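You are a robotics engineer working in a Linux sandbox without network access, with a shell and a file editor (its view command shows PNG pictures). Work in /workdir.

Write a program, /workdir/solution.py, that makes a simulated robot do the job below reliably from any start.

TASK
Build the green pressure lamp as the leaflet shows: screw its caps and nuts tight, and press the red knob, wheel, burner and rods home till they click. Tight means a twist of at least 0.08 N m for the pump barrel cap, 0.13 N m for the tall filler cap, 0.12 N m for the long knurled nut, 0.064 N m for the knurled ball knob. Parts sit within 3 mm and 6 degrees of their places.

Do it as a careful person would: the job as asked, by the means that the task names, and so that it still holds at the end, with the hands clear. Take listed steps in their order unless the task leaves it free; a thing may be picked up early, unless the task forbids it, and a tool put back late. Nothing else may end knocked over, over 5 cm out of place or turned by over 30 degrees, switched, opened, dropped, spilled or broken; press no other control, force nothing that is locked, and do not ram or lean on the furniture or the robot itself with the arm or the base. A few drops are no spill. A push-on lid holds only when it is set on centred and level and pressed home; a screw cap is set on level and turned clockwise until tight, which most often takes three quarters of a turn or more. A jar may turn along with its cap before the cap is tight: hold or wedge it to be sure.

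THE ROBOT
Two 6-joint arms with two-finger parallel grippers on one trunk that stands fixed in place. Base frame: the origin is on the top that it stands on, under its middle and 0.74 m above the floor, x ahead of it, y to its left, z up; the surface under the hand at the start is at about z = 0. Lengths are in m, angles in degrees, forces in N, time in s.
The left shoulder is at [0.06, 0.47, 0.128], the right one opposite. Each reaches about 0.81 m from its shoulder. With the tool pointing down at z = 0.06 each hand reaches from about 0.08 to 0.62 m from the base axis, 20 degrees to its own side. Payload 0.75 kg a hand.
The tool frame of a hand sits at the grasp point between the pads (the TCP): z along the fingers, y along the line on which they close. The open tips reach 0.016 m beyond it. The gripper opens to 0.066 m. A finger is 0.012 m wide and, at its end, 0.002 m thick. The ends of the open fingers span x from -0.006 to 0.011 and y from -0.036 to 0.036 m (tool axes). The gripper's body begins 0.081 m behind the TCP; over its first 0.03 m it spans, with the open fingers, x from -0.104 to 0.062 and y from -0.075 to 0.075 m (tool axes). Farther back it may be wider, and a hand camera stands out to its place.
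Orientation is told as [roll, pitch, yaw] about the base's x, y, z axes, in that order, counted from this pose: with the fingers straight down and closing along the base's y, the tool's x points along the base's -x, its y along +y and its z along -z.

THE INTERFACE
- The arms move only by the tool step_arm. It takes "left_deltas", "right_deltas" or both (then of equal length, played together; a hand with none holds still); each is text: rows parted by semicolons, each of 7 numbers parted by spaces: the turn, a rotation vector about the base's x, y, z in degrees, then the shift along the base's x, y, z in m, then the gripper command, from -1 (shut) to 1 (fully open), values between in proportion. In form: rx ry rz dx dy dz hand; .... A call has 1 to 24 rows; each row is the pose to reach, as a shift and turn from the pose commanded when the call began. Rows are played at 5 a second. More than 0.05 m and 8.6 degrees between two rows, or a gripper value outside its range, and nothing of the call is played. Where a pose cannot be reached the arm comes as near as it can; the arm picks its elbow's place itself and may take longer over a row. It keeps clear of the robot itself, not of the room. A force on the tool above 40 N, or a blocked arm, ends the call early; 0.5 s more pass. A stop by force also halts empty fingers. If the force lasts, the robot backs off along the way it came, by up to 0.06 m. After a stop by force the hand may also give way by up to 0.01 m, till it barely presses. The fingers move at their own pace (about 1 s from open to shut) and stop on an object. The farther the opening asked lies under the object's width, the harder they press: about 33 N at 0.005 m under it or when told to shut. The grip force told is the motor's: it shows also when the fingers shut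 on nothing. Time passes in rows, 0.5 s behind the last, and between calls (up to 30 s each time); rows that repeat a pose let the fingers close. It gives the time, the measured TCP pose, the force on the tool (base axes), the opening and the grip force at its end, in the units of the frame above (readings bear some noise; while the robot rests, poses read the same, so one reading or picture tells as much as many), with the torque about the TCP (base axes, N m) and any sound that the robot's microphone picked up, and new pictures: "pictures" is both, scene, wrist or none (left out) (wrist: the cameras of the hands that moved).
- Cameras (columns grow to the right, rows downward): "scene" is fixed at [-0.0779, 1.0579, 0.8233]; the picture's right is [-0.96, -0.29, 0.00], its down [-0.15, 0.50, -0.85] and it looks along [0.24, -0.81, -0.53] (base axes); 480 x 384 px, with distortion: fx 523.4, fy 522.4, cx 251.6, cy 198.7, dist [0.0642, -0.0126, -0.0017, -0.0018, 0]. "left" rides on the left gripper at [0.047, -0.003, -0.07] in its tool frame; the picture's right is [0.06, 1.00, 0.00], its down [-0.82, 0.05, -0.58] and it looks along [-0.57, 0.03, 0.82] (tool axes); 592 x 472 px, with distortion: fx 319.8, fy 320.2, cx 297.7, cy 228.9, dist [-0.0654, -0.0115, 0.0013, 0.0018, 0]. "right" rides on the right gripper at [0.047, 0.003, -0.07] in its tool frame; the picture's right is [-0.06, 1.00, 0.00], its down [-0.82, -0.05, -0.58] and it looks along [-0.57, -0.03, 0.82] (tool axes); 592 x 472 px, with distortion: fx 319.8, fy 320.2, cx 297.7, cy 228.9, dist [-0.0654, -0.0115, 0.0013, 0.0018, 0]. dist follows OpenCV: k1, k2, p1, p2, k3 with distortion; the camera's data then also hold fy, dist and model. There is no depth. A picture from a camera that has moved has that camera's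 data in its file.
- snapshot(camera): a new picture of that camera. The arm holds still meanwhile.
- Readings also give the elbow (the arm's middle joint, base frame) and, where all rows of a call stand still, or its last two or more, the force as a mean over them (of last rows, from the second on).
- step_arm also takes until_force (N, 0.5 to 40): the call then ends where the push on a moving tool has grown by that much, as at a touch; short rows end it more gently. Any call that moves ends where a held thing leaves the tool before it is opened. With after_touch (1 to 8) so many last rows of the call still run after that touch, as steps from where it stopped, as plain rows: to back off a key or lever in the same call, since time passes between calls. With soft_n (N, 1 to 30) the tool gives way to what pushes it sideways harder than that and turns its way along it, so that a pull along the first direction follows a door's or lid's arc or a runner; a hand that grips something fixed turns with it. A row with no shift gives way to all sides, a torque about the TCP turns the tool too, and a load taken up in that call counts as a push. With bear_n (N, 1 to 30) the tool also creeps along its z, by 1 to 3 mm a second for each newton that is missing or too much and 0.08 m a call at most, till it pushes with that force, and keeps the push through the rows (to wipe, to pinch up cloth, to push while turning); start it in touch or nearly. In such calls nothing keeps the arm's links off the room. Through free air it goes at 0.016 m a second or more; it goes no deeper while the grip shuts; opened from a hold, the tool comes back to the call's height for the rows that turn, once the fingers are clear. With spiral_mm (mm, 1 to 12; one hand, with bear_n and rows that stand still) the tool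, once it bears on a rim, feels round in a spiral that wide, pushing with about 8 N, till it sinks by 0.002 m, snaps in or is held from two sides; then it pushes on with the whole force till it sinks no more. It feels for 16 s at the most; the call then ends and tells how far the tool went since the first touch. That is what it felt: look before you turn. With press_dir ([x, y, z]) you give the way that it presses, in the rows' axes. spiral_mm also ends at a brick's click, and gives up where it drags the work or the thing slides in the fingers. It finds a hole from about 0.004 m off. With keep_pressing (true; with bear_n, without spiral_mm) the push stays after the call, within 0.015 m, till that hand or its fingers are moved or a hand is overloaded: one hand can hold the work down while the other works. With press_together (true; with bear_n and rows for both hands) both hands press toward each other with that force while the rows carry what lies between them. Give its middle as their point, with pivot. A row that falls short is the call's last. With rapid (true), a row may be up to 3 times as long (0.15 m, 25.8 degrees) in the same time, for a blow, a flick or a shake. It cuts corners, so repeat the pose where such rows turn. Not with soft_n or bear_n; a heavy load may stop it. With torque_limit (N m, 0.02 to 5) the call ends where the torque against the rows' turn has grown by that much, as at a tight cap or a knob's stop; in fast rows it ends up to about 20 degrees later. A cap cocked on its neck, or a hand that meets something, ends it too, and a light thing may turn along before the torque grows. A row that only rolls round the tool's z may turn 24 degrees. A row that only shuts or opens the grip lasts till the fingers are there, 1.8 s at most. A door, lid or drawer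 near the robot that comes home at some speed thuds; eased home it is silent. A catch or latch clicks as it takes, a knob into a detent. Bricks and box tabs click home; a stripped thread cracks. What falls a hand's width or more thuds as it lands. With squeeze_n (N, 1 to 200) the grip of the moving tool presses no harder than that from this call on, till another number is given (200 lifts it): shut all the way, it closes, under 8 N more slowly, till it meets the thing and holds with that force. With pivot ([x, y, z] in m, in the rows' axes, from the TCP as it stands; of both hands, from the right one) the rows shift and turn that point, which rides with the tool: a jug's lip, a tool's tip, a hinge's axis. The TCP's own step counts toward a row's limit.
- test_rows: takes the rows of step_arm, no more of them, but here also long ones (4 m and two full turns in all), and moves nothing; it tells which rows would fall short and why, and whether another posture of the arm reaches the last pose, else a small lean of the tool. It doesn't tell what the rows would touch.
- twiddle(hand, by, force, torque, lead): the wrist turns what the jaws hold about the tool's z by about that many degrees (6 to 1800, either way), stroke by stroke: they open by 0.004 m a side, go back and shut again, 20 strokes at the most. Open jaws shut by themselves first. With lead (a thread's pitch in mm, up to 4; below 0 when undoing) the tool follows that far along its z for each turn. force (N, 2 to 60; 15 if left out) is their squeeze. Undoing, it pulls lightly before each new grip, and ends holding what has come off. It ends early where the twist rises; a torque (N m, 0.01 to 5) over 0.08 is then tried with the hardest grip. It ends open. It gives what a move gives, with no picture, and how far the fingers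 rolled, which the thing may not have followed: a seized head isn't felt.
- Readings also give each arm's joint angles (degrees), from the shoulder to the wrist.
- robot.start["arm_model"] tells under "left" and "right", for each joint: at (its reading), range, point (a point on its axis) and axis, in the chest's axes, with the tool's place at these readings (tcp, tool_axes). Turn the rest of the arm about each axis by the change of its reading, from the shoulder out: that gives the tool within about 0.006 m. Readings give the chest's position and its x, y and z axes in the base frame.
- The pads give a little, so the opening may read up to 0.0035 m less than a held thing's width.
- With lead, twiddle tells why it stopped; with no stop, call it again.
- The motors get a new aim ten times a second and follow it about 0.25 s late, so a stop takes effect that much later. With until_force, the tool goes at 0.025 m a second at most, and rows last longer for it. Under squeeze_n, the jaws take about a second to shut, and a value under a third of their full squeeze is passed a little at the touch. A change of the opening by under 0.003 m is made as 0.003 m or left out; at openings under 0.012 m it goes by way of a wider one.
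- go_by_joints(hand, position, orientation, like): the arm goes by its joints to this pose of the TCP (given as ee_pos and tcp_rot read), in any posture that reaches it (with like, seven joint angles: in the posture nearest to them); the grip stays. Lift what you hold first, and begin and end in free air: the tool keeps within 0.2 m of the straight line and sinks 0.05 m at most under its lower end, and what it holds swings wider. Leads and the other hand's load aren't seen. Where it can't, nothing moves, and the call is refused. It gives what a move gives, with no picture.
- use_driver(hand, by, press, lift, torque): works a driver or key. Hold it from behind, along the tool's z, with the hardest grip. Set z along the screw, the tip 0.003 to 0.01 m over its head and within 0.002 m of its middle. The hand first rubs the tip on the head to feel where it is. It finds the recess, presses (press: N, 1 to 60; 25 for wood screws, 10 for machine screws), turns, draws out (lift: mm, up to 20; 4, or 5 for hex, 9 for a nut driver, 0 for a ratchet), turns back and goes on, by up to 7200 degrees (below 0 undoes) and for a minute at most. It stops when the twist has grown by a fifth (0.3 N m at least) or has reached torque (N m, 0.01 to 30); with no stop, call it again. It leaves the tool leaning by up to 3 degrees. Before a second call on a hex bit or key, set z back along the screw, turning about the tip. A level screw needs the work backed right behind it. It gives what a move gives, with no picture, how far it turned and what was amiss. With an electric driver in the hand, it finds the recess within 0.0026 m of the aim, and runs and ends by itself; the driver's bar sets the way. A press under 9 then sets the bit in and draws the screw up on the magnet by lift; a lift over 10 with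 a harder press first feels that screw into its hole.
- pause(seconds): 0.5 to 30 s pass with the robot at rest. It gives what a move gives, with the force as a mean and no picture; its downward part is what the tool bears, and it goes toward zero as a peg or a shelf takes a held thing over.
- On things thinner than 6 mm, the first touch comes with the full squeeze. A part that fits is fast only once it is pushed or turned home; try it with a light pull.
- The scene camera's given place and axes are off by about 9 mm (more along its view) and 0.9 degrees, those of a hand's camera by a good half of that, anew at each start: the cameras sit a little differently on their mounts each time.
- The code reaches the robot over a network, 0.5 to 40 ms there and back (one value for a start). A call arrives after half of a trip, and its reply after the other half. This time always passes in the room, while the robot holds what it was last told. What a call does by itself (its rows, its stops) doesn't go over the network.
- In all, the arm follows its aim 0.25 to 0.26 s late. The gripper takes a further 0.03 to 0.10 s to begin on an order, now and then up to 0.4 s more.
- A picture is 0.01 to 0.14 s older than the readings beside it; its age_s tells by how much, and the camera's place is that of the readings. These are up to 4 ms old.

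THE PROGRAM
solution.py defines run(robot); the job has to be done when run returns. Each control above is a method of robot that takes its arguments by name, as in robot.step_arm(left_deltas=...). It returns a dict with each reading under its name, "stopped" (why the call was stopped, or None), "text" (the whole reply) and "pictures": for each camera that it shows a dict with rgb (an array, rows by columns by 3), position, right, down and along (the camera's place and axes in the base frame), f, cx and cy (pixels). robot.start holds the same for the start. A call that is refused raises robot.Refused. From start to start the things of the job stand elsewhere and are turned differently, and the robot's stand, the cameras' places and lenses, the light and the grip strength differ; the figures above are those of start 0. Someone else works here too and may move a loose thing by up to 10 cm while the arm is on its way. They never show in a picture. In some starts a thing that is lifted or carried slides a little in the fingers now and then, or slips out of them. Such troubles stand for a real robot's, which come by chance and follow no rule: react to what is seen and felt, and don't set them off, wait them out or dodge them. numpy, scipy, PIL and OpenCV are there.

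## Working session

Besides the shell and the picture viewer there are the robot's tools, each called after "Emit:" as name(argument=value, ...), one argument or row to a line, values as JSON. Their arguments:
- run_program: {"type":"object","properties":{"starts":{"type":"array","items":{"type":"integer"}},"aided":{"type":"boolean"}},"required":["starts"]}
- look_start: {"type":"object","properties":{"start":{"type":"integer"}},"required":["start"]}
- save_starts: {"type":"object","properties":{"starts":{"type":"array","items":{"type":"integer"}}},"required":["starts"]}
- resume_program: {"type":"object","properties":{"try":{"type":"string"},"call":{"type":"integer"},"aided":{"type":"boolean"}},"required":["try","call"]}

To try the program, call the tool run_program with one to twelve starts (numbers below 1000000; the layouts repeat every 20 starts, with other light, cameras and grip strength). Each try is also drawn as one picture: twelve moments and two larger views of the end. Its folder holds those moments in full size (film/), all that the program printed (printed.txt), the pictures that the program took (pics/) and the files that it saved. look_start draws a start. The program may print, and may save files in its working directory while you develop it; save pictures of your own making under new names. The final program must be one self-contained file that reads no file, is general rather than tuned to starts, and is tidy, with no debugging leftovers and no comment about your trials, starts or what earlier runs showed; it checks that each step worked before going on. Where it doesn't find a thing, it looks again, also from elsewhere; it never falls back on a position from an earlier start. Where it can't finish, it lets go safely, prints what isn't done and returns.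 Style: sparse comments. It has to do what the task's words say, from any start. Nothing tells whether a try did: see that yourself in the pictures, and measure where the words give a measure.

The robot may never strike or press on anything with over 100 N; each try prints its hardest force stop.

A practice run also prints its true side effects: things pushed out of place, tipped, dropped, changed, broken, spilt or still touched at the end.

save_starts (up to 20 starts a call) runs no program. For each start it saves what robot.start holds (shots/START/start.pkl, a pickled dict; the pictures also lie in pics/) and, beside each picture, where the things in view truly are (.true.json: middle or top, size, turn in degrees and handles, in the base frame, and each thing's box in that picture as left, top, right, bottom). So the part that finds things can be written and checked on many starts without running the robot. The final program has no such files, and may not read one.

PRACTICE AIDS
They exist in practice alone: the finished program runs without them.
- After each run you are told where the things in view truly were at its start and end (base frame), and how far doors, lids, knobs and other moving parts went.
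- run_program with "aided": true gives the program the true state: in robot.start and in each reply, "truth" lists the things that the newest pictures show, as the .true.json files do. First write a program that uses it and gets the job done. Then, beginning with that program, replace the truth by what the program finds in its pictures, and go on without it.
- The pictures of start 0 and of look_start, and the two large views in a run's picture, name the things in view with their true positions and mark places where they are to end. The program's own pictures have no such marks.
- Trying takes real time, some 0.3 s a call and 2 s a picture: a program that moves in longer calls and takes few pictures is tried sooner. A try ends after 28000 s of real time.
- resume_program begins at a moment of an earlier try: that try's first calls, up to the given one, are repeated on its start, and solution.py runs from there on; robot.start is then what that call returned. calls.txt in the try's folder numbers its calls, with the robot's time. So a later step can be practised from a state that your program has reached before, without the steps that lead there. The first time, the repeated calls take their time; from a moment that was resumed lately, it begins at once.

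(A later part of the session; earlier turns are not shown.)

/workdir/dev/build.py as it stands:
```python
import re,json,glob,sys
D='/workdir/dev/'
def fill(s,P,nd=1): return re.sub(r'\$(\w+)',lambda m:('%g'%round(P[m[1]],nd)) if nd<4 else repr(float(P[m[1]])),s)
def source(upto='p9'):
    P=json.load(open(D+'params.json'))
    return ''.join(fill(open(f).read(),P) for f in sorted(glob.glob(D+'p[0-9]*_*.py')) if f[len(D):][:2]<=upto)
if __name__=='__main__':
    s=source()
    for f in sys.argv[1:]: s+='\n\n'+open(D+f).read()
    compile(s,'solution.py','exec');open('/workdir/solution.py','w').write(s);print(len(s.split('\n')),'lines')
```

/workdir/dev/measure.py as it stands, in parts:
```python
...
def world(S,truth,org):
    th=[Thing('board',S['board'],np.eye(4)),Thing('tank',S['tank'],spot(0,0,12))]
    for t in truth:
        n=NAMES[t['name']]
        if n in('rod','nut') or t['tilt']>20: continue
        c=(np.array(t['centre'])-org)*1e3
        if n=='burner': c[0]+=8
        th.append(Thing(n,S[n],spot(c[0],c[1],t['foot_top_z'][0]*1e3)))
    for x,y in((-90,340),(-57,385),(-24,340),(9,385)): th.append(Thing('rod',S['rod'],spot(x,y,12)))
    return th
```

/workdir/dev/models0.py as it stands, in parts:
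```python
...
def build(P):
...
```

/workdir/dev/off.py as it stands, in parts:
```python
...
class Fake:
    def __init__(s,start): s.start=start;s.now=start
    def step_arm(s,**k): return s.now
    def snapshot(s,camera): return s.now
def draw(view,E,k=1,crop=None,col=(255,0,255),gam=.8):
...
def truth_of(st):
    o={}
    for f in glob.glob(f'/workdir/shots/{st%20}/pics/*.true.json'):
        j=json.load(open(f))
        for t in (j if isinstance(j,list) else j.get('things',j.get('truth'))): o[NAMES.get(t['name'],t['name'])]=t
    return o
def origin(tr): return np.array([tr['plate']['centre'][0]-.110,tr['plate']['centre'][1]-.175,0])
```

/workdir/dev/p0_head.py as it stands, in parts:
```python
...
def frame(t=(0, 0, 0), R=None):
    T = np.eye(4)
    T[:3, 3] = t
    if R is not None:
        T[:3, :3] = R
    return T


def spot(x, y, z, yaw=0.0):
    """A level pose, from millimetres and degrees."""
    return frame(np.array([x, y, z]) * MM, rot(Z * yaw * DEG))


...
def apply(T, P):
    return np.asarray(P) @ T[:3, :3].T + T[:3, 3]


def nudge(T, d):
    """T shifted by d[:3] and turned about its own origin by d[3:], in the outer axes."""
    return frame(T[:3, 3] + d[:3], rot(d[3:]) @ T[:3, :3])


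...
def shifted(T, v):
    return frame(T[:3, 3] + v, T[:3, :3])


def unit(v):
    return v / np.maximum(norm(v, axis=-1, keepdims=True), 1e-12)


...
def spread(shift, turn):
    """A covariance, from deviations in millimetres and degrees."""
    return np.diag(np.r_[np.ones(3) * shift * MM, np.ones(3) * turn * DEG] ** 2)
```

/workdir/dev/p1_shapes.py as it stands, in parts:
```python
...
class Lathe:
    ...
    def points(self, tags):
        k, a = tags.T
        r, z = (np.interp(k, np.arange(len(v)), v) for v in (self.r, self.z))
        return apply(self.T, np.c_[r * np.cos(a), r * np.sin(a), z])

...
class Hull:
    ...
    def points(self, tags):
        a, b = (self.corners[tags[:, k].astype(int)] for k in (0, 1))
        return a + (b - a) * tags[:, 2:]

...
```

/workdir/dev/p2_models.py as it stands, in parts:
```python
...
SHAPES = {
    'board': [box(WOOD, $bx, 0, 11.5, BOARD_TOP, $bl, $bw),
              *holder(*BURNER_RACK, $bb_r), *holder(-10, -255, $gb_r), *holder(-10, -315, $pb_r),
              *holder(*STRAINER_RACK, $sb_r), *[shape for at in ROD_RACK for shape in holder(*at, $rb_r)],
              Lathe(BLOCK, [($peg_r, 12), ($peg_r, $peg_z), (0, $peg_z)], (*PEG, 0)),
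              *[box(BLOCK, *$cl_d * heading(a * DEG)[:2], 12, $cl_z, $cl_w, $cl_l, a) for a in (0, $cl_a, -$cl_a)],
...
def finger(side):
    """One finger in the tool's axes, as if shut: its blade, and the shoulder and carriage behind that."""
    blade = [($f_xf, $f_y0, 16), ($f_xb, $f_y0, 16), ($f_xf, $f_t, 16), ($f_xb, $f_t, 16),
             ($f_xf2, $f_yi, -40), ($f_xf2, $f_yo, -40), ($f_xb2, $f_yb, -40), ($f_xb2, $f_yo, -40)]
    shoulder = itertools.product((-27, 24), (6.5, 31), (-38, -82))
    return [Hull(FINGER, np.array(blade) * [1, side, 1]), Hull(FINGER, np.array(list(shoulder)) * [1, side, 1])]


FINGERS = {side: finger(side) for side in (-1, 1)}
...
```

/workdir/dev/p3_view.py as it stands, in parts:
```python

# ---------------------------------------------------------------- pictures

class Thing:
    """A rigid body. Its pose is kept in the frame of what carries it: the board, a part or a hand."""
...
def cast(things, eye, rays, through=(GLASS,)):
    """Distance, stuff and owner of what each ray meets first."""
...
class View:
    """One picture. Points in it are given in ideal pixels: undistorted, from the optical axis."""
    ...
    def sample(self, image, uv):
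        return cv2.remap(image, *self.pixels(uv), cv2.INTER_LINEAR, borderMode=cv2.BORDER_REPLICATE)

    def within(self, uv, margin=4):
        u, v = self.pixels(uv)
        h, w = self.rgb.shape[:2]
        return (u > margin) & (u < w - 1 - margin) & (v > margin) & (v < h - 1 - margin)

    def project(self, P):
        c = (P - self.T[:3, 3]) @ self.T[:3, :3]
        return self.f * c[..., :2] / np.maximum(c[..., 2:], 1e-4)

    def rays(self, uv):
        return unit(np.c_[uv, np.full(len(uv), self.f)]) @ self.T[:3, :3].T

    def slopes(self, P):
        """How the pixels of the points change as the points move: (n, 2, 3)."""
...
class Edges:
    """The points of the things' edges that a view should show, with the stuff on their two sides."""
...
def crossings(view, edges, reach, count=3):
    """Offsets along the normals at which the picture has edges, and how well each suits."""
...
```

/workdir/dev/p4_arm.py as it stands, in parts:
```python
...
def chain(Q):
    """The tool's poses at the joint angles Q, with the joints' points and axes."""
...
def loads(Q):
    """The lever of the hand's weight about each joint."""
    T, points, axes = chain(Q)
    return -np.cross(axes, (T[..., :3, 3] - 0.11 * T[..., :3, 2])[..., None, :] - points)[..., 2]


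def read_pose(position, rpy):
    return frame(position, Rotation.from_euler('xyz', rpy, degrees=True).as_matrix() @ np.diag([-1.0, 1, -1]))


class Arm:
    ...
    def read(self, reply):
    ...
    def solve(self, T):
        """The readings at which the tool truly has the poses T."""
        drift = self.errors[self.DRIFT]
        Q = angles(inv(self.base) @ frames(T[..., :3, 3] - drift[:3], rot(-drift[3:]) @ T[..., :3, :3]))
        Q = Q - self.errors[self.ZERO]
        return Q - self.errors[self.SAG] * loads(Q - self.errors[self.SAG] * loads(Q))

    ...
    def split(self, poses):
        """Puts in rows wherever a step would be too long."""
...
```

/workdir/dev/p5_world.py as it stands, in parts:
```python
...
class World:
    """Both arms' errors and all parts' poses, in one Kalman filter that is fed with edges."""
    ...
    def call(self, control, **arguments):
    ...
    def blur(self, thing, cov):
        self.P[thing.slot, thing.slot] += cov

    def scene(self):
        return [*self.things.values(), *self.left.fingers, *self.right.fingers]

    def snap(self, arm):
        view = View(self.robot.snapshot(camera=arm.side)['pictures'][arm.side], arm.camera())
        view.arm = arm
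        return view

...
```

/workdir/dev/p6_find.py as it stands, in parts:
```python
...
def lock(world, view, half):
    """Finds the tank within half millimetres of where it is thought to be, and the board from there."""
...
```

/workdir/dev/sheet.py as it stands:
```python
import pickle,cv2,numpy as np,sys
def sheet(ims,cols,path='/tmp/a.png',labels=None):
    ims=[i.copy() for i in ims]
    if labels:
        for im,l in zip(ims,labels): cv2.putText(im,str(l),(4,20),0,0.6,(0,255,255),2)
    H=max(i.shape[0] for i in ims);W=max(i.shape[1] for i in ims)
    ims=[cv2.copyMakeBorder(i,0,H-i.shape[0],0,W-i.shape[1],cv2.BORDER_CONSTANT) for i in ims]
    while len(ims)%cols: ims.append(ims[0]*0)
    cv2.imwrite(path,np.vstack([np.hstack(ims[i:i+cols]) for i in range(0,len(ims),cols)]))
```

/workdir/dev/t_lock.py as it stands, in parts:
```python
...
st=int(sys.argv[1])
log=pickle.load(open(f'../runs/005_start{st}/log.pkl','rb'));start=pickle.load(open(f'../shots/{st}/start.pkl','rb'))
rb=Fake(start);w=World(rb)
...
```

```bash
cd /workdir/dev; cat > reg.py <<'E'
# registers the old exploration views, per-view free pose
from off import *
Arm.WANDER=spread(1.5,.4)
out={}
for st in(11,0,14):
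    log=pickle.load(open(f'../runs/005_start{st}/log.pkl','rb'));start=pickle.load(open(f'../shots/{st}/start.pkl','rb'))
    tr=truth_of(st);org=origin(tr)
    rb=Fake(start);w=World(rb)
    w.put('tank',spot(0,0,12),spread([.3,.3,.1],[.1,.1,.3]))
    for n,t in tr.items():
        if n in SHAPES and n not in('rod','nut','burner','tank') and t['tilt']<1: w.put(n,frame(np.r_[t['centre'][:2],t['foot_top_z'][0]]-org),spread([.3,.3,.2],[.1,.1,.1]))
    for k,at in enumerate(ROD_RACK): w.put(f'rod {k+1}',spot(*at,12),spread([.3,.3,.1],[.5,.5,.1]))
    L=[r for r in log if r.get('pictures')][:48];done=set();res={}
    order=[8,7,35,33]+list(range(48));order+=order
    for i in order:
        if i>=len(L): continue
        r=L[i];rb.now=r;w.call('step_arm');arm=w.left if r['side']=='left' else w.right
        v=w.snap(arm)
        if i not in res: w.fit(v,arm.fingers,.2,spread(.3,.3))
        if arm not in done: lock(w,v,90);done.add(arm)
        for k in range(8):
            q=w.fit(v,[t for t in w.things.values()],.5-k*.01)
            if q>.5-k*.01: break
        res[i]=(q,k,v.T.copy(),arm.side,arm.q.copy(),arm.mount.copy(),nudge(arm.mount,arm.errors[18:24]))
    print(st,' '.join('%d:%.2f/%d'%(i,*res[i][:2]) for i in sorted(res)))
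    out[st]=(res,{n:t.T for n,t in w.things.items()},org)
pickle.dump(out,open('reg.pkl','wb'))
E
OMP_NUM_THREADS=1 python reg.py
cat > armfit2.py <<'E'
from off import *
from scipy.optimize import least_squares
R=pickle.load(open('reg.pkl','rb'))
for st,(res,th,org) in R.items():
  for s in('left','right'):
    D=[v for v in res.values() if v[3]==s and v[0]>.5];Q=np.array([d[4] for d in D]);G=loads(Q)
    sh=np.array([.06,.47 if s=='left' else -.47,.128])-org
    for use in('base','sag','sag+len'):
        def f(x):
            q=Q+x[6:12]*DEG+(x[12:18]*DEG*G*[1,1,1,10,10,10] if 'sag' in use else 0)
            T,pts,ax=chain(q)
            if 'len' in use: T[:,:3,3]+=x[24]*MM*unit(pts[:,2])+x[25]*MM*ax[:,3]+x[26]*MM*ax[:,5]
            C=nudge(frame(sh),np.r_[x[:3]*MM,x[3:6]*DEG])@T@nudge(D[0][6],np.r_[x[18:21]*MM,x[21:24]*DEG]);Z1=frame([0,0,.15])
            e=np.array([gap(d[2]@Z1,c@Z1) for d,c in zip(D,C)])
            return np.r_[(e*np.r_[[1e3]*3,[4/DEG]*3]).ravel(),x*np.r_[[.05]*6,1,[.1]*17,[.1]*3]]
        r=least_squares(f,np.zeros(27),loss='soft_l1');e=r.fun[:-27].reshape(-1,6);x=r.x
        print(st,s,use,len(D),'rms',e[:,:3].std(0),e[:,3:].std(0)/4,'base',x[:6],'zero',x[7:12],'sag',x[13:17],'mount',x[18:24],x[24:])
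E
OMP_NUM_THREADS=1 python armfit2.py
```

```text
11 0:0.62/0 1:0.70/0 2:0.67/0 3:0.66/0 4:0.70/0 5:0.67/0 6:0.64/0 7:0.63/0 8:0.65/0 9:0.68/0 10:0.63/0 11:0.64/0 12:0.58/0 13:0.64/0 14:0.63/0 15:0.59/0 16:0.57/0 17:0.61/0 18:0.61/0 19:0.64/0 20:0.66/0 21:0.67/0 22:0.62/0 23:0.64/0 24:0.68/0 25:0.65/0 26:0.65/0 27:0.66/0 28:0.71/0 29:0.66/0 30:0.69/0 31:0.61/0 32:0.62/0 33:0.57/0 34:0.59/0 35:0.57/0 36:0.58/0 37:0.56/0 38:0.56/0 39:0.56/0 40:0.60/0 41:0.63/0 42:0.54/0 43:0.51/0 44:0.56/0 45:0.56/0 46:0.58/0 47:0.54/0
0 0:0.67/0 1:0.65/0 2:0.66/0 3:0.65/0 4:0.65/0 5:0.58/0 6:0.68/0 7:0.65/0 8:0.65/0 9:0.69/0 10:0.64/0 11:0.64/0 12:0.61/0 13:0.64/0 14:0.62/0 15:0.57/0 16:0.59/0 17:0.53/0 18:0.59/0 19:0.62/0 20:0.64/0 21:0.68/0 22:0.62/0 23:0.65/0 24:0.63/0 25:0.62/0 26:0.65/0 27:0.64/0 28:0.60/0 29:0.67/0 30:0.68/0 31:0.64/0 32:0.65/0 33:0.63/0 34:0.63/0 35:0.63/0 36:0.64/0 37:0.61/0 38:0.61/0 39:0.60/0 40:0.63/0 41:0.65/0 42:0.57/0 43:0.51/0 44:0.61/0 45:0.56/0 46:0.62/0 47:0.57/0
14 0:0.67/0 1:0.67/0 2:0.68/0 3:0.66/0 4:0.66/0 5:0.68/0 6:0.67/0 7:0.63/0 8:0.64/0 9:0.68/0 10:0.62/0 11:0.64/0 12:0.58/0 13:0.65/0 14:0.61/0 15:0.62/0 16:0.60/0 17:0.61/0 18:0.62/0 19:0.64/0 20:0.64/0 21:0.68/0 22:0.64/0 23:0.64/0 24:0.68/0 25:0.66/0 26:0.64/0 27:0.61/0 28:0.59/0 29:0.67/0 30:0.68/0 31:0.62/0 32:0.63/0 33:0.60/0 34:0.61/0 35:0.61/0 36:0.64/0 37:0.59/0 38:0.57/1 39:0.57/0 40:0.61/0 41:0.63/0 42:0.55/0 43:0.53/0 44:0.55/0 45:0.55/0 46:0.60/0 47:0.55/0
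11 left base 18 rms [0.19 0.16 0.22] [0.05 0.07 0.05] base [ 8.17 -0.01 -1.23 -0.09  0.47 -0.01] zero [-0.44 -0.07  0.05  2.44  1.27] sag [ 0.  0.  0. -0.] mount [ 3.2   0.81 -1.29  0.24  0.19  0.48] [0. 0. 0.]
11 left sag 18 rms [0.21 0.16 0.19] [0.05 0.06 0.05] base [ 8.33  0.02 -1.34 -0.08  0.45 -0.03] zero [-0.48  0.33  0.05  2.47  1.26] sag [ 0.09 -1.44  0.03  0.15] mount [ 3.24  0.8  -1.27  0.25  0.19  0.48] [0. 0. 0.]
11 left sag+len 18 rms [0.21 0.16 0.19] [0.05 0.06 0.05] base [ 8.33  0.05 -1.39 -0.08  0.45 -0.03] zero [-0.49  0.33  0.05  2.46  1.25] sag [ 0.09 -1.4   0.02  0.14] mount [ 3.24  0.78 -0.63  0.25  0.19  0.48] [ 0.1   0.04 -0.63]
11 right base 30 rms [0.19 0.22 0.26] [0.09 0.07 0.06] base [ 6.39  1.19 -0.12  0.03 -0.27  0.2 ] zero [ 0.26  0.04 -0.88  1.94  2.76] sag [ 0.  0. -0.  0.] mount [ 2.94  1.42 -1.13 -0.08  0.19  1.63] [0. 0. 0.]
11 right sag 30 rms [0.18 0.21 0.25] [0.09 0.07 0.06] base [ 6.46  1.28 -0.81  0.02 -0.26  0.2 ] zero [ 0.17  0.23 -0.88  1.98  2.76] sag [ 0.13 -0.66 -0.06 -0.07] mount [ 2.93  1.42 -1.66 -0.08  0.19  1.63] [0. 0. 0.]
11 right sag+len 30 rms [0.17 0.18 0.23] [0.09 0.07 0.06] base [ 6.43  1.07 -1.06  0.02 -0.26  0.21] zero [ 0.09  0.21 -0.88  1.98  2.78] sag [ 0.23 -0.42 -0.08 -0.09] mount [ 2.9   1.46 -0.79 -0.07  0.19  1.62] [ 0.4   0.42 -0.79]
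0 left base 18 rms [0.14 0.12 0.2 ] [0.05 0.08 0.05] base [ 6.85  0.18 -0.16 -0.12  0.12 -0.13] zero [-0.11  0.09  0.21  1.84  1.84] sag [0. 0. 0. 0.] mount [ 3.12  0.86 -0.62  0.22  0.16  0.66] [0. 0. 0.]
0 left sag 18 rms [0.14 0.12 0.17] [0.05 0.08 0.05] base [ 6.91  0.28 -0.33 -0.11  0.1  -0.14] zero [-0.06  0.34  0.2   1.86  1.84] sag [-0.09 -0.99  0.01  0.02] mount [ 3.15  0.88 -0.73  0.24  0.16  0.65] [0. 0. 0.]
0 left sag+len 18 rms [0.14 0.12 0.16] [0.05 0.08 0.05] base [ 6.92  0.27 -0.33 -0.11  0.1  -0.14] zero [-0.04  0.34  0.2   1.87  1.84] sag [-0.11 -1.06  0.02  0.03] mount [ 3.16  0.88 -0.37  0.24  0.16  0.65] [-0.02 -0.09 -0.37]
0 right base 30 rms [0.31 0.28 0.64] [0.09 0.13 0.06] base [-2.45 -1.12  0.    0.03  0.25 -0.32] zero [-0.36  0.16  1.   -0.87 -1.68] sag [-0.  0.  0.  0.] mount [ 2.55 -0.6  -0.56 -0.    0.27 -1.27] [0. 0. 0.]
0 right sag 30 rms [0.3  0.28 0.6 ] [0.09 0.14 0.06] base [-2.42 -1.07 -0.29  0.03  0.25 -0.32] zero [-0.4   0.42  1.01 -0.82 -1.68] sag [ 0.09 -1.03  0.09  0.12] mount [ 2.56 -0.6  -0.61  0.    0.27 -1.27] [0. 0. 0.]
0 right sag+len 30 rms [0.3  0.27 0.57] [0.09 0.14 0.06] base [-2.55 -1.24 -0.31  0.03  0.25 -0.32] zero [-0.54  0.47  1.01 -0.82 -1.68] sag [ 0.27 -0.89  0.05  0.09] mount [ 2.52 -0.58 -0.3   0.    0.27 -1.28] [ 0.13  0.61 -0.3 ]
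14 left base 18 rms [0.3  0.24 0.26] [0.05 0.06 0.05] base [ 8.18  1.05 -0.33 -0.26 -0.16  0.16] zero [ 0.23  0.05 -0.52  2.34 -0.16] sag [ 0.  0. -0.  0.] mount [ 3.18  0.05 -1.13  0.13  0.14 -0.01] [0. 0. 0.]
14 left sag 18 rms [0.31 0.24 0.24] [0.05 0.06 0.05] base [ 8.39  1.07 -0.14 -0.26 -0.18  0.15] zero [ 0.2   0.55 -0.53  2.35 -0.17] sag [ 0.07 -1.69  0.09  0.2 ] mount [ 3.24  0.05 -0.92  0.14  0.13 -0.02] [0. 0. 0.]
14 left sag+len 18 rms [0.3  0.19 0.23] [0.05 0.06 0.05] base [ 8.5   0.7   0.23 -0.26 -0.17  0.15] zero [ 0.19  0.52 -0.52  2.36 -0.14] sag [ 0.14 -1.69  0.1   0.17] mount [ 3.19  0.12 -0.48  0.14  0.14 -0.05] [-0.54 -0.25 -0.48]
14 right base 30 rms [0.19 0.2  0.27] [0.06 0.07 0.05] base [ 3.1  -0.14 -1.09  0.02  0.24 -0.26] zero [-0.21 -0.2   0.67  1.22 -0.29] sag [ 0. -0.  0. -0.] mount [ 3.06 -0.04 -0.54 -0.08  0.   -0.14] [0. 0. 0.]
14 right sag 30 rms [0.18 0.21 0.27] [0.06 0.06 0.05] base [ 3.19 -0.09 -1.89  0.01  0.26 -0.26] zero [-0.3  -0.12  0.66  1.24 -0.29] sag [ 0.14 -0.28 -0.2  -0.12] mount [ 3.03 -0.03 -1.23 -0.07  0.02 -0.14] [0. 0. 0.]
14 right sag+len 30 rms [0.18 0.19 0.24] [0.06 0.06 0.05] base [ 3.04 -0.25 -1.87  0.02  0.26 -0.26] zero [-0.46 -0.09  0.67  1.23 -0.27] sag [ 0.35 -0.02 -0.22 -0.15] mount [ 2.98 -0.   -0.59 -0.07  0.02 -0.15] [ 0.21  0.66 -0.59]
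```

```bash
cd /workdir/dev; cat > ba.py <<'E'
from off import *
import scipy.sparse as sp,re
TEMPLATE=open('/workdir/dev/p2_models.py').read()
def models(P):
    g=dict(globals());exec(build.fill(TEMPLATE,P,9),g)
    S=dict(g['SHAPES']);S['finger-']=g['FINGERS'][-1];S['finger+']=g['FINGERS'][1];return S
def same(a,b): return np.array_equal(a.corners,b.corners) if isinstance(a,Hull) else (np.array_equal(a.r,b.r) and np.array_equal(a.z,b.z) and np.array_equal(a.T,b.T))
def mk(kind,T,prior=None):
    t=Thing(kind,SHAPES.get(kind) or FINGERS[1 if kind[-1]=='+' else -1],T);t.kind=kind;t.prior=prior;t.T0=T.copy();return t
def ba(V,P,keys,rounds,sd=2.0,step=4):
    """V: views with .things (fitted), .scene (occluders), .prior (cov about .T0)"""
    prior=dict(P);nk=len(keys)
    th=list({id(t):t for v in V for t in v.scene+v.things}.values());free=[t for t in th if t.prior is not None]
    for i,t in enumerate(free): t.ix=nk+6*i
    for reach,sg in rounds:
        S=models(P)
        for t in th: t.shapes=S[t.kind]
        dS={}
        for j,k in enumerate(keys):
            S2=models({**P,k:P[k]+0.01})
            for n in S:
                for a,b in zip(S[n],S2[n]):
                    if not same(a,b): dS.setdefault(id(a),[]).append((j,b))
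        n=nk+6*len(free);data=[]
        for v in V:
            E=Edges(v,v.things,v.scene,step);off,mer=crossings(v,E,reach)
            g=np.einsum('ni,nij->nj',E.normal,v.slopes(E.P))
            J=np.zeros((len(g),n+6),np.float32);J[:,n:]=-np.c_[g,np.cross(E.P-v.T[:3,3],g)];at=0
            for t,s,tags in E.source:
                rows=np.flatnonzero((E.index>=at)&(E.index<at+len(tags)));tg=tags[E.index[rows]-at];at+=len(tags)
                if not len(rows): continue
                if t.prior is not None: J[rows,t.ix:t.ix+6]=np.c_[g[rows],np.cross(E.P[rows]-t.T[:3,3],g[rows])]
                for j,b in dS.get(id(s),[]): J[rows,j]=(((b.points(tg)-s.points(tg))@t.T[:3,:3].T)*g[rows]).sum(1)/0.01
            data.append((sp.csr_matrix(J).astype(float),off,mer))
        W=np.r_[[1/(sd[k] if isinstance(sd,dict) else sd)**2 for k in keys],*[1/np.diag(t.prior) for t in free]]
        e0=np.r_[[P[k]-prior[k] for k in keys],*[gap(t.T,t.T0) for t in free]]
        d=np.zeros(n);dc=np.zeros((len(V),6))
        for s in np.geomspace(sg,max(0.5,sg/2),3):
            H=np.diag(W);b=-W*(d+e0);back=[]
            for (J,off,mer),c,v in zip(data,dc,V):
                Wc=np.linalg.inv(v.prior)
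                r=off-(J@np.r_[d,c])[:,None];w=mer*np.exp(-r*r/2/s**2);w=w/(w.sum(1,keepdims=True)+0.15)
                h=(J.T@J.multiply(w.sum(1)[:,None])).toarray()/s**2/4;g=J.T@(w*r).sum(1)/s**2/4;g[n:]-=Wc@(c+gap(v.T,v.T0))
                Ci=np.linalg.inv(h[n:,n:]+Wc);H+=h[:n,:n]-h[:n,n:]@Ci@h[n:,:n];b+=g[:n]-h[:n,n:]@Ci@g[n:]
                back.append((Ci@g[n:],Ci@h[n:,:n]));v.q=w.sum()/max(1,len(w))
            x=np.linalg.solve(H,b);d+=x;dc+=np.array([a-B@x for a,B in back])
        for j,k in enumerate(keys):P[k]+=d[j]
        for t in free:t.local=nudge(t.local,d[t.ix:t.ix+6])
        for v,c in zip(V,dc):v.T=nudge(v.T,c)
        print('round',reach,sg,'q',np.mean([v.q for v in V]).round(3),flush=True)
    S=models(P)
    for t in th: t.shapes=S[t.kind]
    sds=np.sqrt(np.diag(np.linalg.inv(H)))
    print('  '.join('%s %.1f>%.2f(%.2f)'%(k,prior[k],P[k],s) for k,s in zip(keys,sds)))
def load(): return json.load(open('/workdir/dev/params.json'))
def save(P): json.dump({k:round(float(v),2) for k,v in P.items()},open('/workdir/dev/params.json','w'),indent=0)
E
python - <<'E'
import json
s=open('p2_models.py').read()
s=s.replace("blade = [($f_xf, $f_y0, 16), ($f_xb, $f_y0, 16), ($f_xf, $f_t, 16), ($f_xb, $f_t, 16),","blade = [($f_xf, $f_y0, $f_z), ($f_xb, $f_y0, $f_z), ($f_xf, $f_t, $f_z), ($f_xb, $f_t, $f_z),")
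s=s.replace("($f_xf2, $f_yi, -40), ($f_xf2, $f_yo, -40), ($f_xb2, $f_yb, -40), ($f_xb2, $f_yo, -40)]","($f_xf2, $f_yb, -40), ($f_xf2, $f_yo, -40), ($f_xb2, $f_yb, -40), ($f_xb2, $f_yo, -40)]")
s=s.replace("itertools.product((-27, 24), (6.5, 31), (-38, -82))","itertools.product((-24, $f_sx), (7, $f_sy), ($f_sz, -82))")
open('p2_models.py','w').write(s)
P=json.load(open('params.json'));del P['f_yi']
P.update(f_xf=8.5,f_xb=-2.1,f_z=15.1,f_xf2=20,f_xb2=-22,f_sx=27,f_sy=31,f_sz=-38)
json.dump(P,open('params.json','w'),indent=0)
E
cat > fing1.py <<'E'
from ba import *
R=pickle.load(open('reg.pkl','rb'));V=[]
def add(r,s,M,prior):
    v=View(r['pictures'][s],M);v.T0=M.copy();v.prior=prior
    v.scene=[mk('finger'+c,frame(k*Y*r[s+'_opening']/2)) for c,k in(('-',-1),('+',1))];v.things=v.scene;V.append(v)
for st,(res,th,org) in R.items():
    L=[r for r in pickle.load(open(f'../runs/005_start{st}/log.pkl','rb')) if r.get('pictures')]
    for i in(3,10,26,33,37,45): add(L[i],res[i][3],shifted(res[i][6],np.array([3.05,0,-.9])*MM),spread(.3,.15))
log=pickle.load(open('/workdir/runs/007_start23/log.pkl','rb'))
for r in [r for r in log if r['tag']=='grip']:
    for s,d in(('left',[5.98+2.3,5.71,-16.7]),('right',[-4.29+2.3,-5.1,-.1])):
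        p=r['pictures'][s];C=frame(p['position'],np.array([p['right'],p['down'],p['along']]).T)
        add(r,s,shifted(inv(read_pose(r[s+'_ee_pos'],r[s+'_tcp_rot']))@C,np.array(d)*MM),spread(.7,.1))
P=load();ba(V,P,[k for k in P if k[:2]=='f_' and k[2]!='s'],[(6,2),(4,1.2),(3,.8),(3,.6)],3);save(P)
print([round(v.q,2) for v in V])
sheet([draw(v,Edges(v,v.things,v.things,4),gam=.5) for v in(V[0],V[9],V[23],V[26])],2)
E
OMP_NUM_THREADS=1 python fing1.py
```

```text
round 6 2 q 0.715
round 4 1.2 q 0.685
round 3 0.8 q 0.673
round 3 0.6 q 0.675
f_t 1.0>0.65(0.10)  f_xb -2.1>-1.60(0.06)  f_xb2 -22.0>-21.43(0.06)  f_xf 8.5>8.68(0.06)  f_xf2 20.0>20.17(0.09)  f_y0 -0.1>-0.05(0.02)  f_yb 5.6>5.54(0.02)  f_yo 25.0>24.15(0.25)  f_z 15.1>15.29(0.09)
[np.float64(0.8), np.float64(0.78), np.float64(0.79), np.float64(0.77), np.float64(0.79), np.float64(0.78), np.float64(0.76), np.float64(0.75), np.float64(0.76), np.float64(0.74), np.float64(0.74), np.float64(0.75), np.float64(0.81), np.float64(0.81), np.float64(0.81), np.float64(0.68), np.float64(0.71), np.float64(0.69), np.float64(0.64), np.float64(0.74), np.float64(0.58), np.float64(0.69), np.float64(0.53), np.float64(0.64), np.float64(0.5), np.float64(0.6), np.float64(0.49), np.float64(0.62), np.float64(0.49), np.float64(0.6), np.float64(0.35), np.float64(0.43)]
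```

View /tmp/a.png

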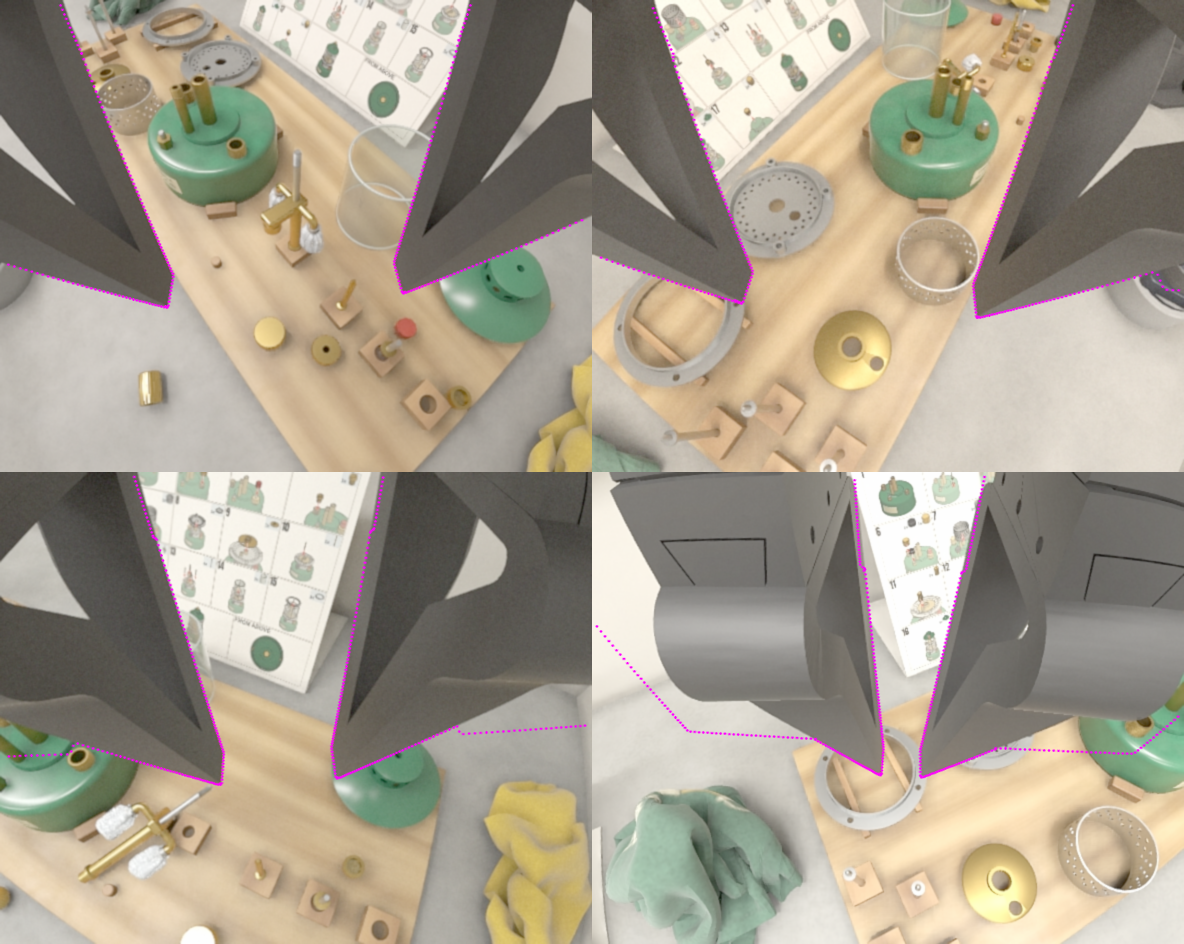

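```bash
cd /workdir/dev; python - <<'E'
import json
P=json.load(open('params.json'));P.update(f_sx=24.5,f_sy=28,f_sz=-41);json.dump(P,open('params.json','w'),indent=0)
E
cat > ba2.py <<'E'
from ba import *
def views(sts=(11,0,14)):
    R=pickle.load(open('reg.pkl','rb'));V=[]
    for st in sts:
        res,th,org=R[st]
        L=[r for r in pickle.load(open(f'../runs/005_start{st}/log.pkl','rb')) if r.get('pictures')]
        things=[]
        for n,T in th.items():
            k=n.rstrip(' 1234');pr=spread([.4,.4,1e-3],[1e-3,1e-3,.3])
            if k in('plate','ring','baffle','generator','plunger'): pr=spread([.05,.05,1e-3],[1e-3,1e-3,.1]);T=frame(np.round(T[:3,3],3))
            if k=='board': pr=None
            if k=='tank': T=spot(0,0,12);pr=spread([.2,.2,1e-3],[1e-3,1e-3,.3])
            elif k=='rod': pr=spread([.4,.4,1e-3],[.7,.7,1e-3]);T=shifted(T,[0,0,.012-T[2,3]])
            elif k!='board': T=frame(np.r_[T[:2,3],round(T[2,3],3)])
            things.append(mk(k,T,pr))
        if st==11: things.append(mk('burner',spot(-5,-170,15),spread(.3,1)))
        for i,d in res.items():
            v=View(L[i]['pictures'][d[3]],d[2]);v.T0=v.T.copy();v.prior=spread(3,1);v.things=things;v.st=st;v.i=i;v.side=d[3]
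            H=v.T@inv(shifted(d[6],np.array([3.05,0,-.9])*MM));v.scene=things+[mk('finger'+c,H@frame(k*Y*.033)) for c,k in(('-',-1),('+',1))];V.append(v)
    return V
if __name__=='__main__':
    V=views();P=load();keys=[k for k in P if k[:2] not in('f_','nu','ba') ]
    thin=('pl_Ro','pl_Ri','rg_Ro','rg_Ri','gl_R','gl_r','hd_z0','hd_z1','hd_z3','hd_z4','ge_z0','ge_z1','ro_z0','ro_z1','co_R','co_r','gl_h')
    ba(V,P,keys,[(4,1.2),(3,.8),(3,.6)],{k:.3 if k in thin else 1.5 for k in keys},5)
    json.dump(P,open('params_ba.json','w'));pickle.dump([(v.T,[t.T for t in v.things]) for v in V],open('ba2.pkl','wb'))
E
time OMP_NUM_THREADS=1 python ba2.py
```

```text
round 4 1.2 q 0.633
round 3 0.8 q 0.604
round 3 0.6 q 0.605
bb_r 8.0>6.28(0.04)  bf_R 36.9>36.85(0.02)  bf_Ri 9.6>9.57(0.03)  bf_Ro 12.9>12.87(0.03)  bf_h 10.5>10.57(0.07)  bf_s 6.6>6.69(0.04)  bf_t 1.1>1.13(0.06)  bf_z2 2.8>2.77(0.14)  bf_z3 2.0>2.42(0.13)  bl 319.2>318.68(0.03)  bo_R 6.1>6.11(0.02)  bo_d 42.1>42.03(0.01)  bo_h 12.8>12.75(0.03)  bo_r 2.9>2.94(0.02)  bu_R 8.1>8.08(0.07)  bu_cr 4.1>4.06(0.04)  bu_cy 27.2>27.12(0.05)  bu_cz 88.9>88.67(0.27)  bu_h 156.3>156.29(0.28)  bu_l 39.5>39.58(0.18)  bu_m0 48.0>47.42(0.28)  bu_m1 74.5>74.20(0.30)  bu_mr 9.6>9.71(0.05)  bu_r 5.8>5.74(0.04)  bu_r0 5.0>5.00(1.50)  bu_sR 5.5>4.73(0.24)  bu_sr 3.0>3.00(0.02)  bu_sz 70.4>69.76(0.44)  bu_w 16.1>15.90(0.12)  bu_x -15.0>-15.04(0.10)  bu_z0 11.3>10.98(0.32)  bu_z1 14.0>14.23(0.30)  bu_zb 79.3>79.05(0.30)  bu_zt 91.2>90.97(0.27)  bw 819.4>819.02(0.04)  bx 29.8>29.61(0.02)  cl_a 120.0>119.72(0.04)  cl_d 85.0>85.96(0.04)  cl_l 30.0>33.15(0.10)  cl_w 13.0>14.31(0.07)  cl_z 25.0>23.37(0.07)  co_R 40.1>40.09(0.01)  co_h 45.7>45.76(0.03)  co_r 38.2>38.20(0.02)  ct_R 8.8>8.79(0.02)  ct_r 5.9>5.94(0.04)  ct_z 123.3>123.12(0.04)  fc_R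 14.5>14.49(0.02)  fc_h 21.1>21.15(0.06)  fn_R 11.2>11.17(0.03)  fn_r 8.1>8.11(0.04)  fn_z 79.9>79.73(0.05)  gb_r 3.3>2.89(0.26)  ge_R 5.2>5.25(0.03)  ge_h 81.8>81.92(0.06)  ge_r 2.8>2.85(0.01)  ge_t 1.3>1.22(0.03)  ge_z0 11.5>11.59(0.12)  ge_z1 13.5>12.86(0.07)  ge_z2 77.0>76.84(0.21)  gl_R 48.8>49.07(0.02)  gl_h 100.0>99.25(0.03)  gl_r 46.8>46.51(0.01)  hd_R 65.6>65.42(0.02)  hd_h 53.2>52.93(0.07)  hd_r 3.9>3.89(0.06)  hd_r1 25.3>25.38(0.08)  hd_r2 29.1>28.96(0.02)  hd_r3 8.0>8.44(1.41)  hd_z0 7.5>8.52(0.04)  hd_z1 9.0>8.53(0.04)  hd_z2 32.0>31.85(0.10)  hd_z3 47.0>48.15(0.05)  hd_z4 49.0>48.19(0.05)  pb_r 8.0>8.04(0.03)  pc_R 13.6>13.50(0.02)  pc_h 14.0>14.12(0.06)  pc_r 3.5>3.50(0.03)  peg_r 5.5>5.43(0.03)  peg_z 22.2>22.28(0.08)  pg_F 7.2>7.24(0.02)  pg_R 7.5>7.50(1.50)  pg_c 7.0>7.00(1.50)  pg_h 64.5>64.61(0.06)  pg_r 3.0>2.96(0.01)  pg_z0 33.0>32.95(0.08)  pg_z1 36.1>36.15(0.05)  pl_R 67.1>66.97(0.02)  pl_Ri 51.3>52.00(0.02)  pl_Ro 53.3>52.96(0.02)  pl_c 9.7>9.74(0.03)  pl_h 8.6>8.45(0.03)  pl_s 6.7>6.65(0.03)  pl_t 2.4>2.45(0.03)  pn_R 9.9>9.93(0.02)  pn_r 7.4>7.40(0.03)  pn_z 76.2>75.98(0.05)  rail_l 128.6>127.11(0.18)  rail_w 6.0>4.24(0.04)  rail_y 26.6>25.99(0.02)  rb_r 3.7>3.74(0.03)  rg_R 67.0>66.94(0.02)  rg_Ri 50.3>50.79(0.02)  rg_Ro 52.5>52.88(0.02)  rg_h 9.9>9.79(0.03)  rg_r 3.2>3.30(0.02)  rg_t 2.8>2.71(0.03)  rk_R 9.8>9.79(0.02)  rk_h 14.7>14.53(0.07)  ro_R 5.3>5.26(0.02)  ro_h 93.9>93.79(0.06)  ro_r 3.0>2.96(0.01)  ro_r2 2.3>2.33(0.02)  ro_t 0.9>0.85(0.03)  ro_z0 84.0>84.74(0.05)  ro_z1 86.0>84.78(0.05)  ro_z2 91.0>90.86(0.15)  sR 34.0>33.99(0.02)  sb_r 8.1>8.05(0.05)  sn_R 10.4>10.45(0.03)  sn_b 7.5>7.28(0.09)  sn_h 20.0>20.10(0.07)  sn_r 7.3>7.38(0.04)  sn_z 12.9>13.01(0.12)  st_R 5.8>5.77(0.02)  st_r 3.1>3.09(0.04)  st_z 126.1>126.01(0.04)  sz 68.8>68.66(0.04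)  tR 78.1>78.18(0.02)  tR2 77.1>77.22(0.05)  tR3 75.5>75.61(0.02)  tz1 47.0>43.02(0.80)  tz2 58.2>57.58(0.18)  tz3 60.9>60.59(0.03)  tz4 61.3>61.20(0.07)  v_R 7.5>7.46(0.03)  v_r 3.3>3.31(0.03)  v_z 76.0>76.02(0.05)  v_z2 84.0>83.98(0.06)  wh_R 14.2>14.14(0.02)  wh_h 12.7>12.79(0.08)
real	0m18.887s
user	0m18.273s
sys	0m0.570s
```

```bash
cd /workdir/dev; cat > crops.py <<'E'
from ba2 import *
V=views();P=json.load(open('params_ba.json'));S=models(P)
for v,(T,Ts) in zip(V,pickle.load(open('ba2.pkl','rb'))):
    v.T=T
    for t,x in zip(v.things,Ts): t.local=x;t.shapes=S[t.kind]
def best(kind,p,el,half,n=1,sts=(11,0,14)):
    c=[]
    for v in V:
        for t in v.things:
            if t.kind==kind and v.st in sts:
                x=apply(t.T,np.array(p)*MM);d=v.T[:3,3]-x;e=np.degrees(np.arcsin(d[2]/norm(d)))
                if (x-v.T[:3,3])@v.T[:3,2]>0 and v.within(v.project(x),50) and cast(v.scene[-2:],v.T[:3,3],unit(x-v.T[:3,3])[None])[1][0]!=FINGER: c.append((norm(d)*(1+abs(e-el)/30),v,t,x,norm(d)))
    c.sort(key=lambda a:a[0]);o=[]
    for _,v,t,x,d in c[:n]:
        k=150/(half*MM*v.f/d)
        o+=[draw(v,None,k,(x,150)),draw(v,Edges(v,[t],v.scene,3),k,(x,150))]
    return o
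if __name__=='__main__':
    sheet(sum([best(*a) for a in eval(sys.argv[1])],[]),4)
E
OMP_NUM_THREADS=1 python crops.py "[('plate',(-42,42,5),45,25),('ring',(-42,42,5),40,25),('hood',(0,0,30),35,70),('tank',(-58,0,70),30,35),('burner',(-10,0,75),30,50),('rod',(0,0,85),40,16),('strainer',(0,0,10),35,20),('plunger',(0,0,45),40,35)]"
```

```text
(no output)
```

View /tmp/a.png

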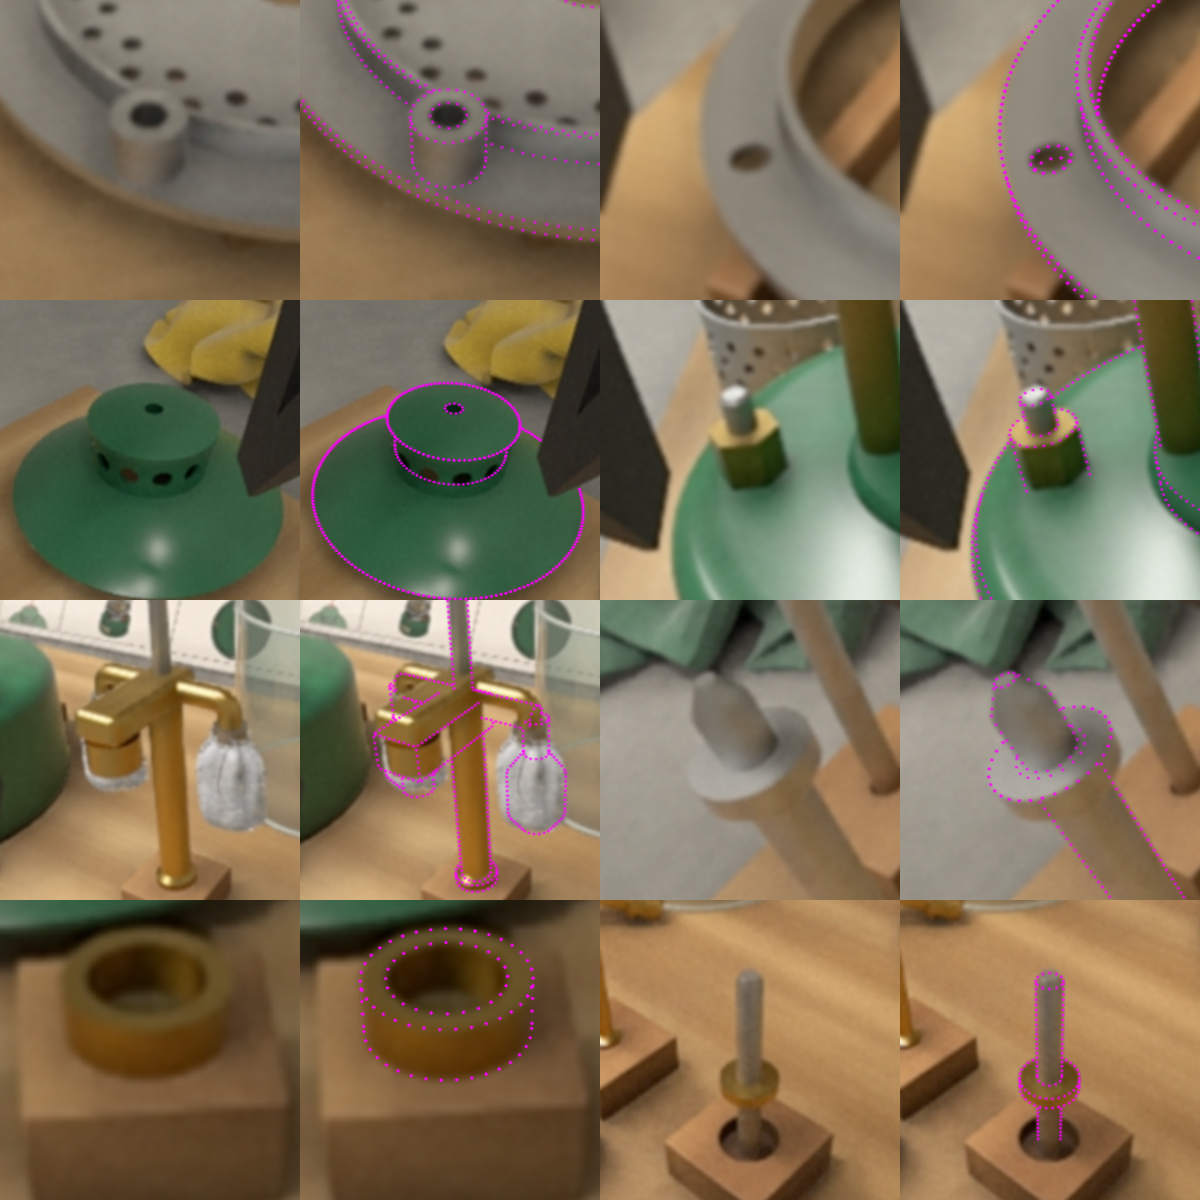

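```bash
cd /workdir/dev; python - <<'E'
import json
P=json.load(open('params_ba.json'));P.update(ro_z0=81.8,ro_z1=84.8,hd_z2=27,bu_sR=7.3,bu_sz=69,pl_Ri=50.7,hd_z0=8,hd_z1=8.6,hd_z3=47.6,hd_z4=48.3,tz1=52,tR=78.1,cl_a=120,gb_r=3.4,rb_r=3.7,bb_r=6.3)
json.dump({k:round(v,2) for k,v in P.items()},open('params.json','w'),indent=0)
json.dump(P,open('params_ba.json','w'))
E
cat > col.py <<'E'
from crops import *
import collections
N='GREY WOOD BLOCK GREEN BRASS DARK RED STEEL WHITE GLASS HOLE FINGER ANY'.split()
D=collections.defaultdict(list);ref=collections.defaultdict(list)
g=np.stack(np.meshgrid(np.arange(-290,290,3.),np.arange(-225,235,3.)),-1)
for v in V[::2]:
    d,s,o=(a.reshape(g.shape[:2]) for a in cast(v.scene,v.T[:3,3],v.rays(g.reshape(-1,2))))
    c=np.log(v.sample(cv2.blur(v.rgb,(3,3)),g)+6);f=np.stack([c[...,0]-c[...,1],c[...,2]-c[...,1],c[...,1]],-1)
    if (s==WOOD).sum()<500: continue
    w=np.median(f[s==WOOD],0);ref[v.st,v.side].append(w)
    for k in range(13):
        m=cv2.erode((s==k).astype(np.uint8),np.ones((3,3)))>0
        if k==GREY:
            r=v.rays(g.reshape(-1,2));p=(v.T[:3,3]-r*(v.T[2,3]/r[:,2:])).reshape(*g.shape[:2],3);m&=(p[...,0]<-.14)&(p[...,0]>-.22)&(abs(p[...,1])<.3)
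        D[N[k]].append(f[m]-w)
        if k in(BRASS,STEEL):
            for i,t in enumerate(v.scene):
                if t.kind in('rod','filler cap','tank','strainer','plunger','burner','pump cap','plate'): D[N[k]+' '+t.kind].append(f[m&(o==i)]-w)
for k,x in ref.items(): print(k,np.mean(x,0),np.std(x,0))
for k,x in sorted(D.items()):
    x=np.vstack(x)
    if len(x)>20: print('%-18s'%k,len(x),*[np.percentile(x[:,j],[5,25,50,75,95]) for j in range(3)])
import matplotlib
E
OMP_NUM_THREADS=1 python col.py 2>&1 | tail -40
```

```text
(11, 'right') [ 0.24 -0.39  4.87] [0.01 0.02 0.04]
(11, 'left') [ 0.26 -0.43  4.95] [0.01 0.02 0.08]
(0, 'right') [ 0.29 -0.45  4.85] [0.01 0.02 0.05]
(0, 'left') [ 0.27 -0.44  4.94] [0.01 0.02 0.05]
(14, 'right') [ 0.23 -0.41  4.78] [0.01 0.02 0.07]
(14, 'left') [ 0.25 -0.41  4.93] [0.01 0.02 0.09]
ANY                12401 [-0.1  -0.03 -0.01 -0.    0.02] [-0.06  0.01  0.05  0.09  0.21] [-0.7  -0.48 -0.38 -0.29 -0.14]
BLOCK              20451 [0.03 0.06 0.09 0.13 0.22] [-0.3  -0.1  -0.04  0.02  0.08] [-1.06 -0.54 -0.21 -0.04  0.15]
BRASS              28345 [-0.29 -0.03  0.03  0.05  0.24] [-0.91 -0.6  -0.44 -0.36 -0.14] [-1.03 -0.7  -0.51 -0.17  0.54]
BRASS burner       1946 [-0.19 -0.03  0.05  0.21  0.26] [-0.95 -0.74 -0.4  -0.19  0.25] [-0.72 -0.53 -0.41 -0.03  0.53]
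BRASS filler cap   7294 [-0.23 -0.02  0.03  0.07  0.24] [-0.94 -0.5  -0.4  -0.3   0.17] [-0.74 -0.55 -0.3   0.26  0.69]
BRASS plunger      155 [-0.11  0.02  0.04  0.09  0.17] [-0.7  -0.52 -0.43 -0.38 -0.17] [-0.75 -0.65 -0.54 -0.43  0.5 ]
BRASS pump cap     2124 [0.   0.03 0.07 0.1  0.24] [-0.96 -0.55 -0.48 -0.37 -0.34] [-0.74 -0.59 -0.43 -0.2   0.03]
BRASS strainer     202 [0.03 0.11 0.19 0.25 0.33] [-1.1  -0.9  -0.72 -0.53 -0.36] [-0.9  -0.78 -0.67 -0.53 -0.18]
BRASS tank         7473 [-0.43 -0.22 -0.06  0.02  0.06] [-0.83 -0.7  -0.59 -0.47 -0.32] [-1.17 -0.95 -0.82 -0.66 -0.28]
DARK               2256 [-0.2  -0.19 -0.17 -0.15 -0.03] [0.11 0.3  0.32 0.34 0.35] [-1.46 -1.26 -1.11 -1.   -0.55]
FINGER             535422 [-0.2  -0.18 -0.16 -0.13 -0.08] [0.15 0.23 0.27 0.3  0.34] [-1.71 -1.48 -1.33 -1.16 -0.44]
GREEN              105323 [-1.04 -0.93 -0.83 -0.62 -0.32] [-0.16 -0.06 -0.02  0.02  0.17] [-0.88 -0.56 -0.33 -0.19  0.02]
GREY               99120 [-0.21 -0.2  -0.2  -0.19 -0.13] [0.16 0.3  0.32 0.34 0.36] [-0.3   0.11  0.21  0.26  0.33]
HOLE               746 [-0.9  -0.41  0.03  0.11  0.33] [-0.63 -0.46 -0.32 -0.1   0.27] [-2.44 -2.19 -1.89 -1.69 -1.39]
RED                1185 [0.68 0.77 0.83 0.87 0.92] [-0.13  0.09  0.17  0.21  0.24] [-1.61 -1.07 -0.9  -0.77 -0.62]
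STEEL              49356 [-0.23 -0.21 -0.2  -0.19 -0.16] [0.26 0.29 0.32 0.34 0.36] [-0.61 -0.35 -0.22 -0.07  0.13]
STEEL burner       275 [-0.23 -0.21 -0.16 -0.09 -0.02] [-0.07  0.13  0.27  0.35  0.39] [-0.57 -0.4  -0.19  0.07  0.59]
STEEL plate        39730 [-0.23 -0.21 -0.2  -0.19 -0.17] [0.27 0.29 0.32 0.34 0.35] [-0.6  -0.35 -0.23 -0.08  0.08]
STEEL plunger      493 [-0.21 -0.17 -0.13 -0.07  0.02] [0.04 0.13 0.23 0.28 0.33] [-0.67 -0.42 -0.33 -0.25 -0.12]
STEEL rod          479 [-0.22 -0.13  0.01  0.04  0.11] [-0.14 -0.07 -0.01  0.25  0.35] [-0.57 -0.38 -0.34 -0.25  0.38]
STEEL tank         82 [-0.28 -0.23 -0.21 -0.18 -0.12] [0.06 0.17 0.28 0.35 0.39] [-0.76 -0.37 -0.18  0.14  0.64]
WHITE              726 [-0.24 -0.23 -0.22 -0.21 -0.17] [0.28 0.33 0.37 0.38 0.4 ] [-0.13 -0.    0.2   0.36  0.49]
WOOD               534121 [-0.07 -0.02  0.    0.02  0.05] [-0.08 -0.03 -0.    0.04  0.12] [-0.39 -0.12  0.01  0.13  0.28]
Traceback (most recent call last):
  File "/workdir/dev/col.py", line 23, in <module>
    import matplotlib
ModuleNotFoundError: No module named 'matplotlib'
```

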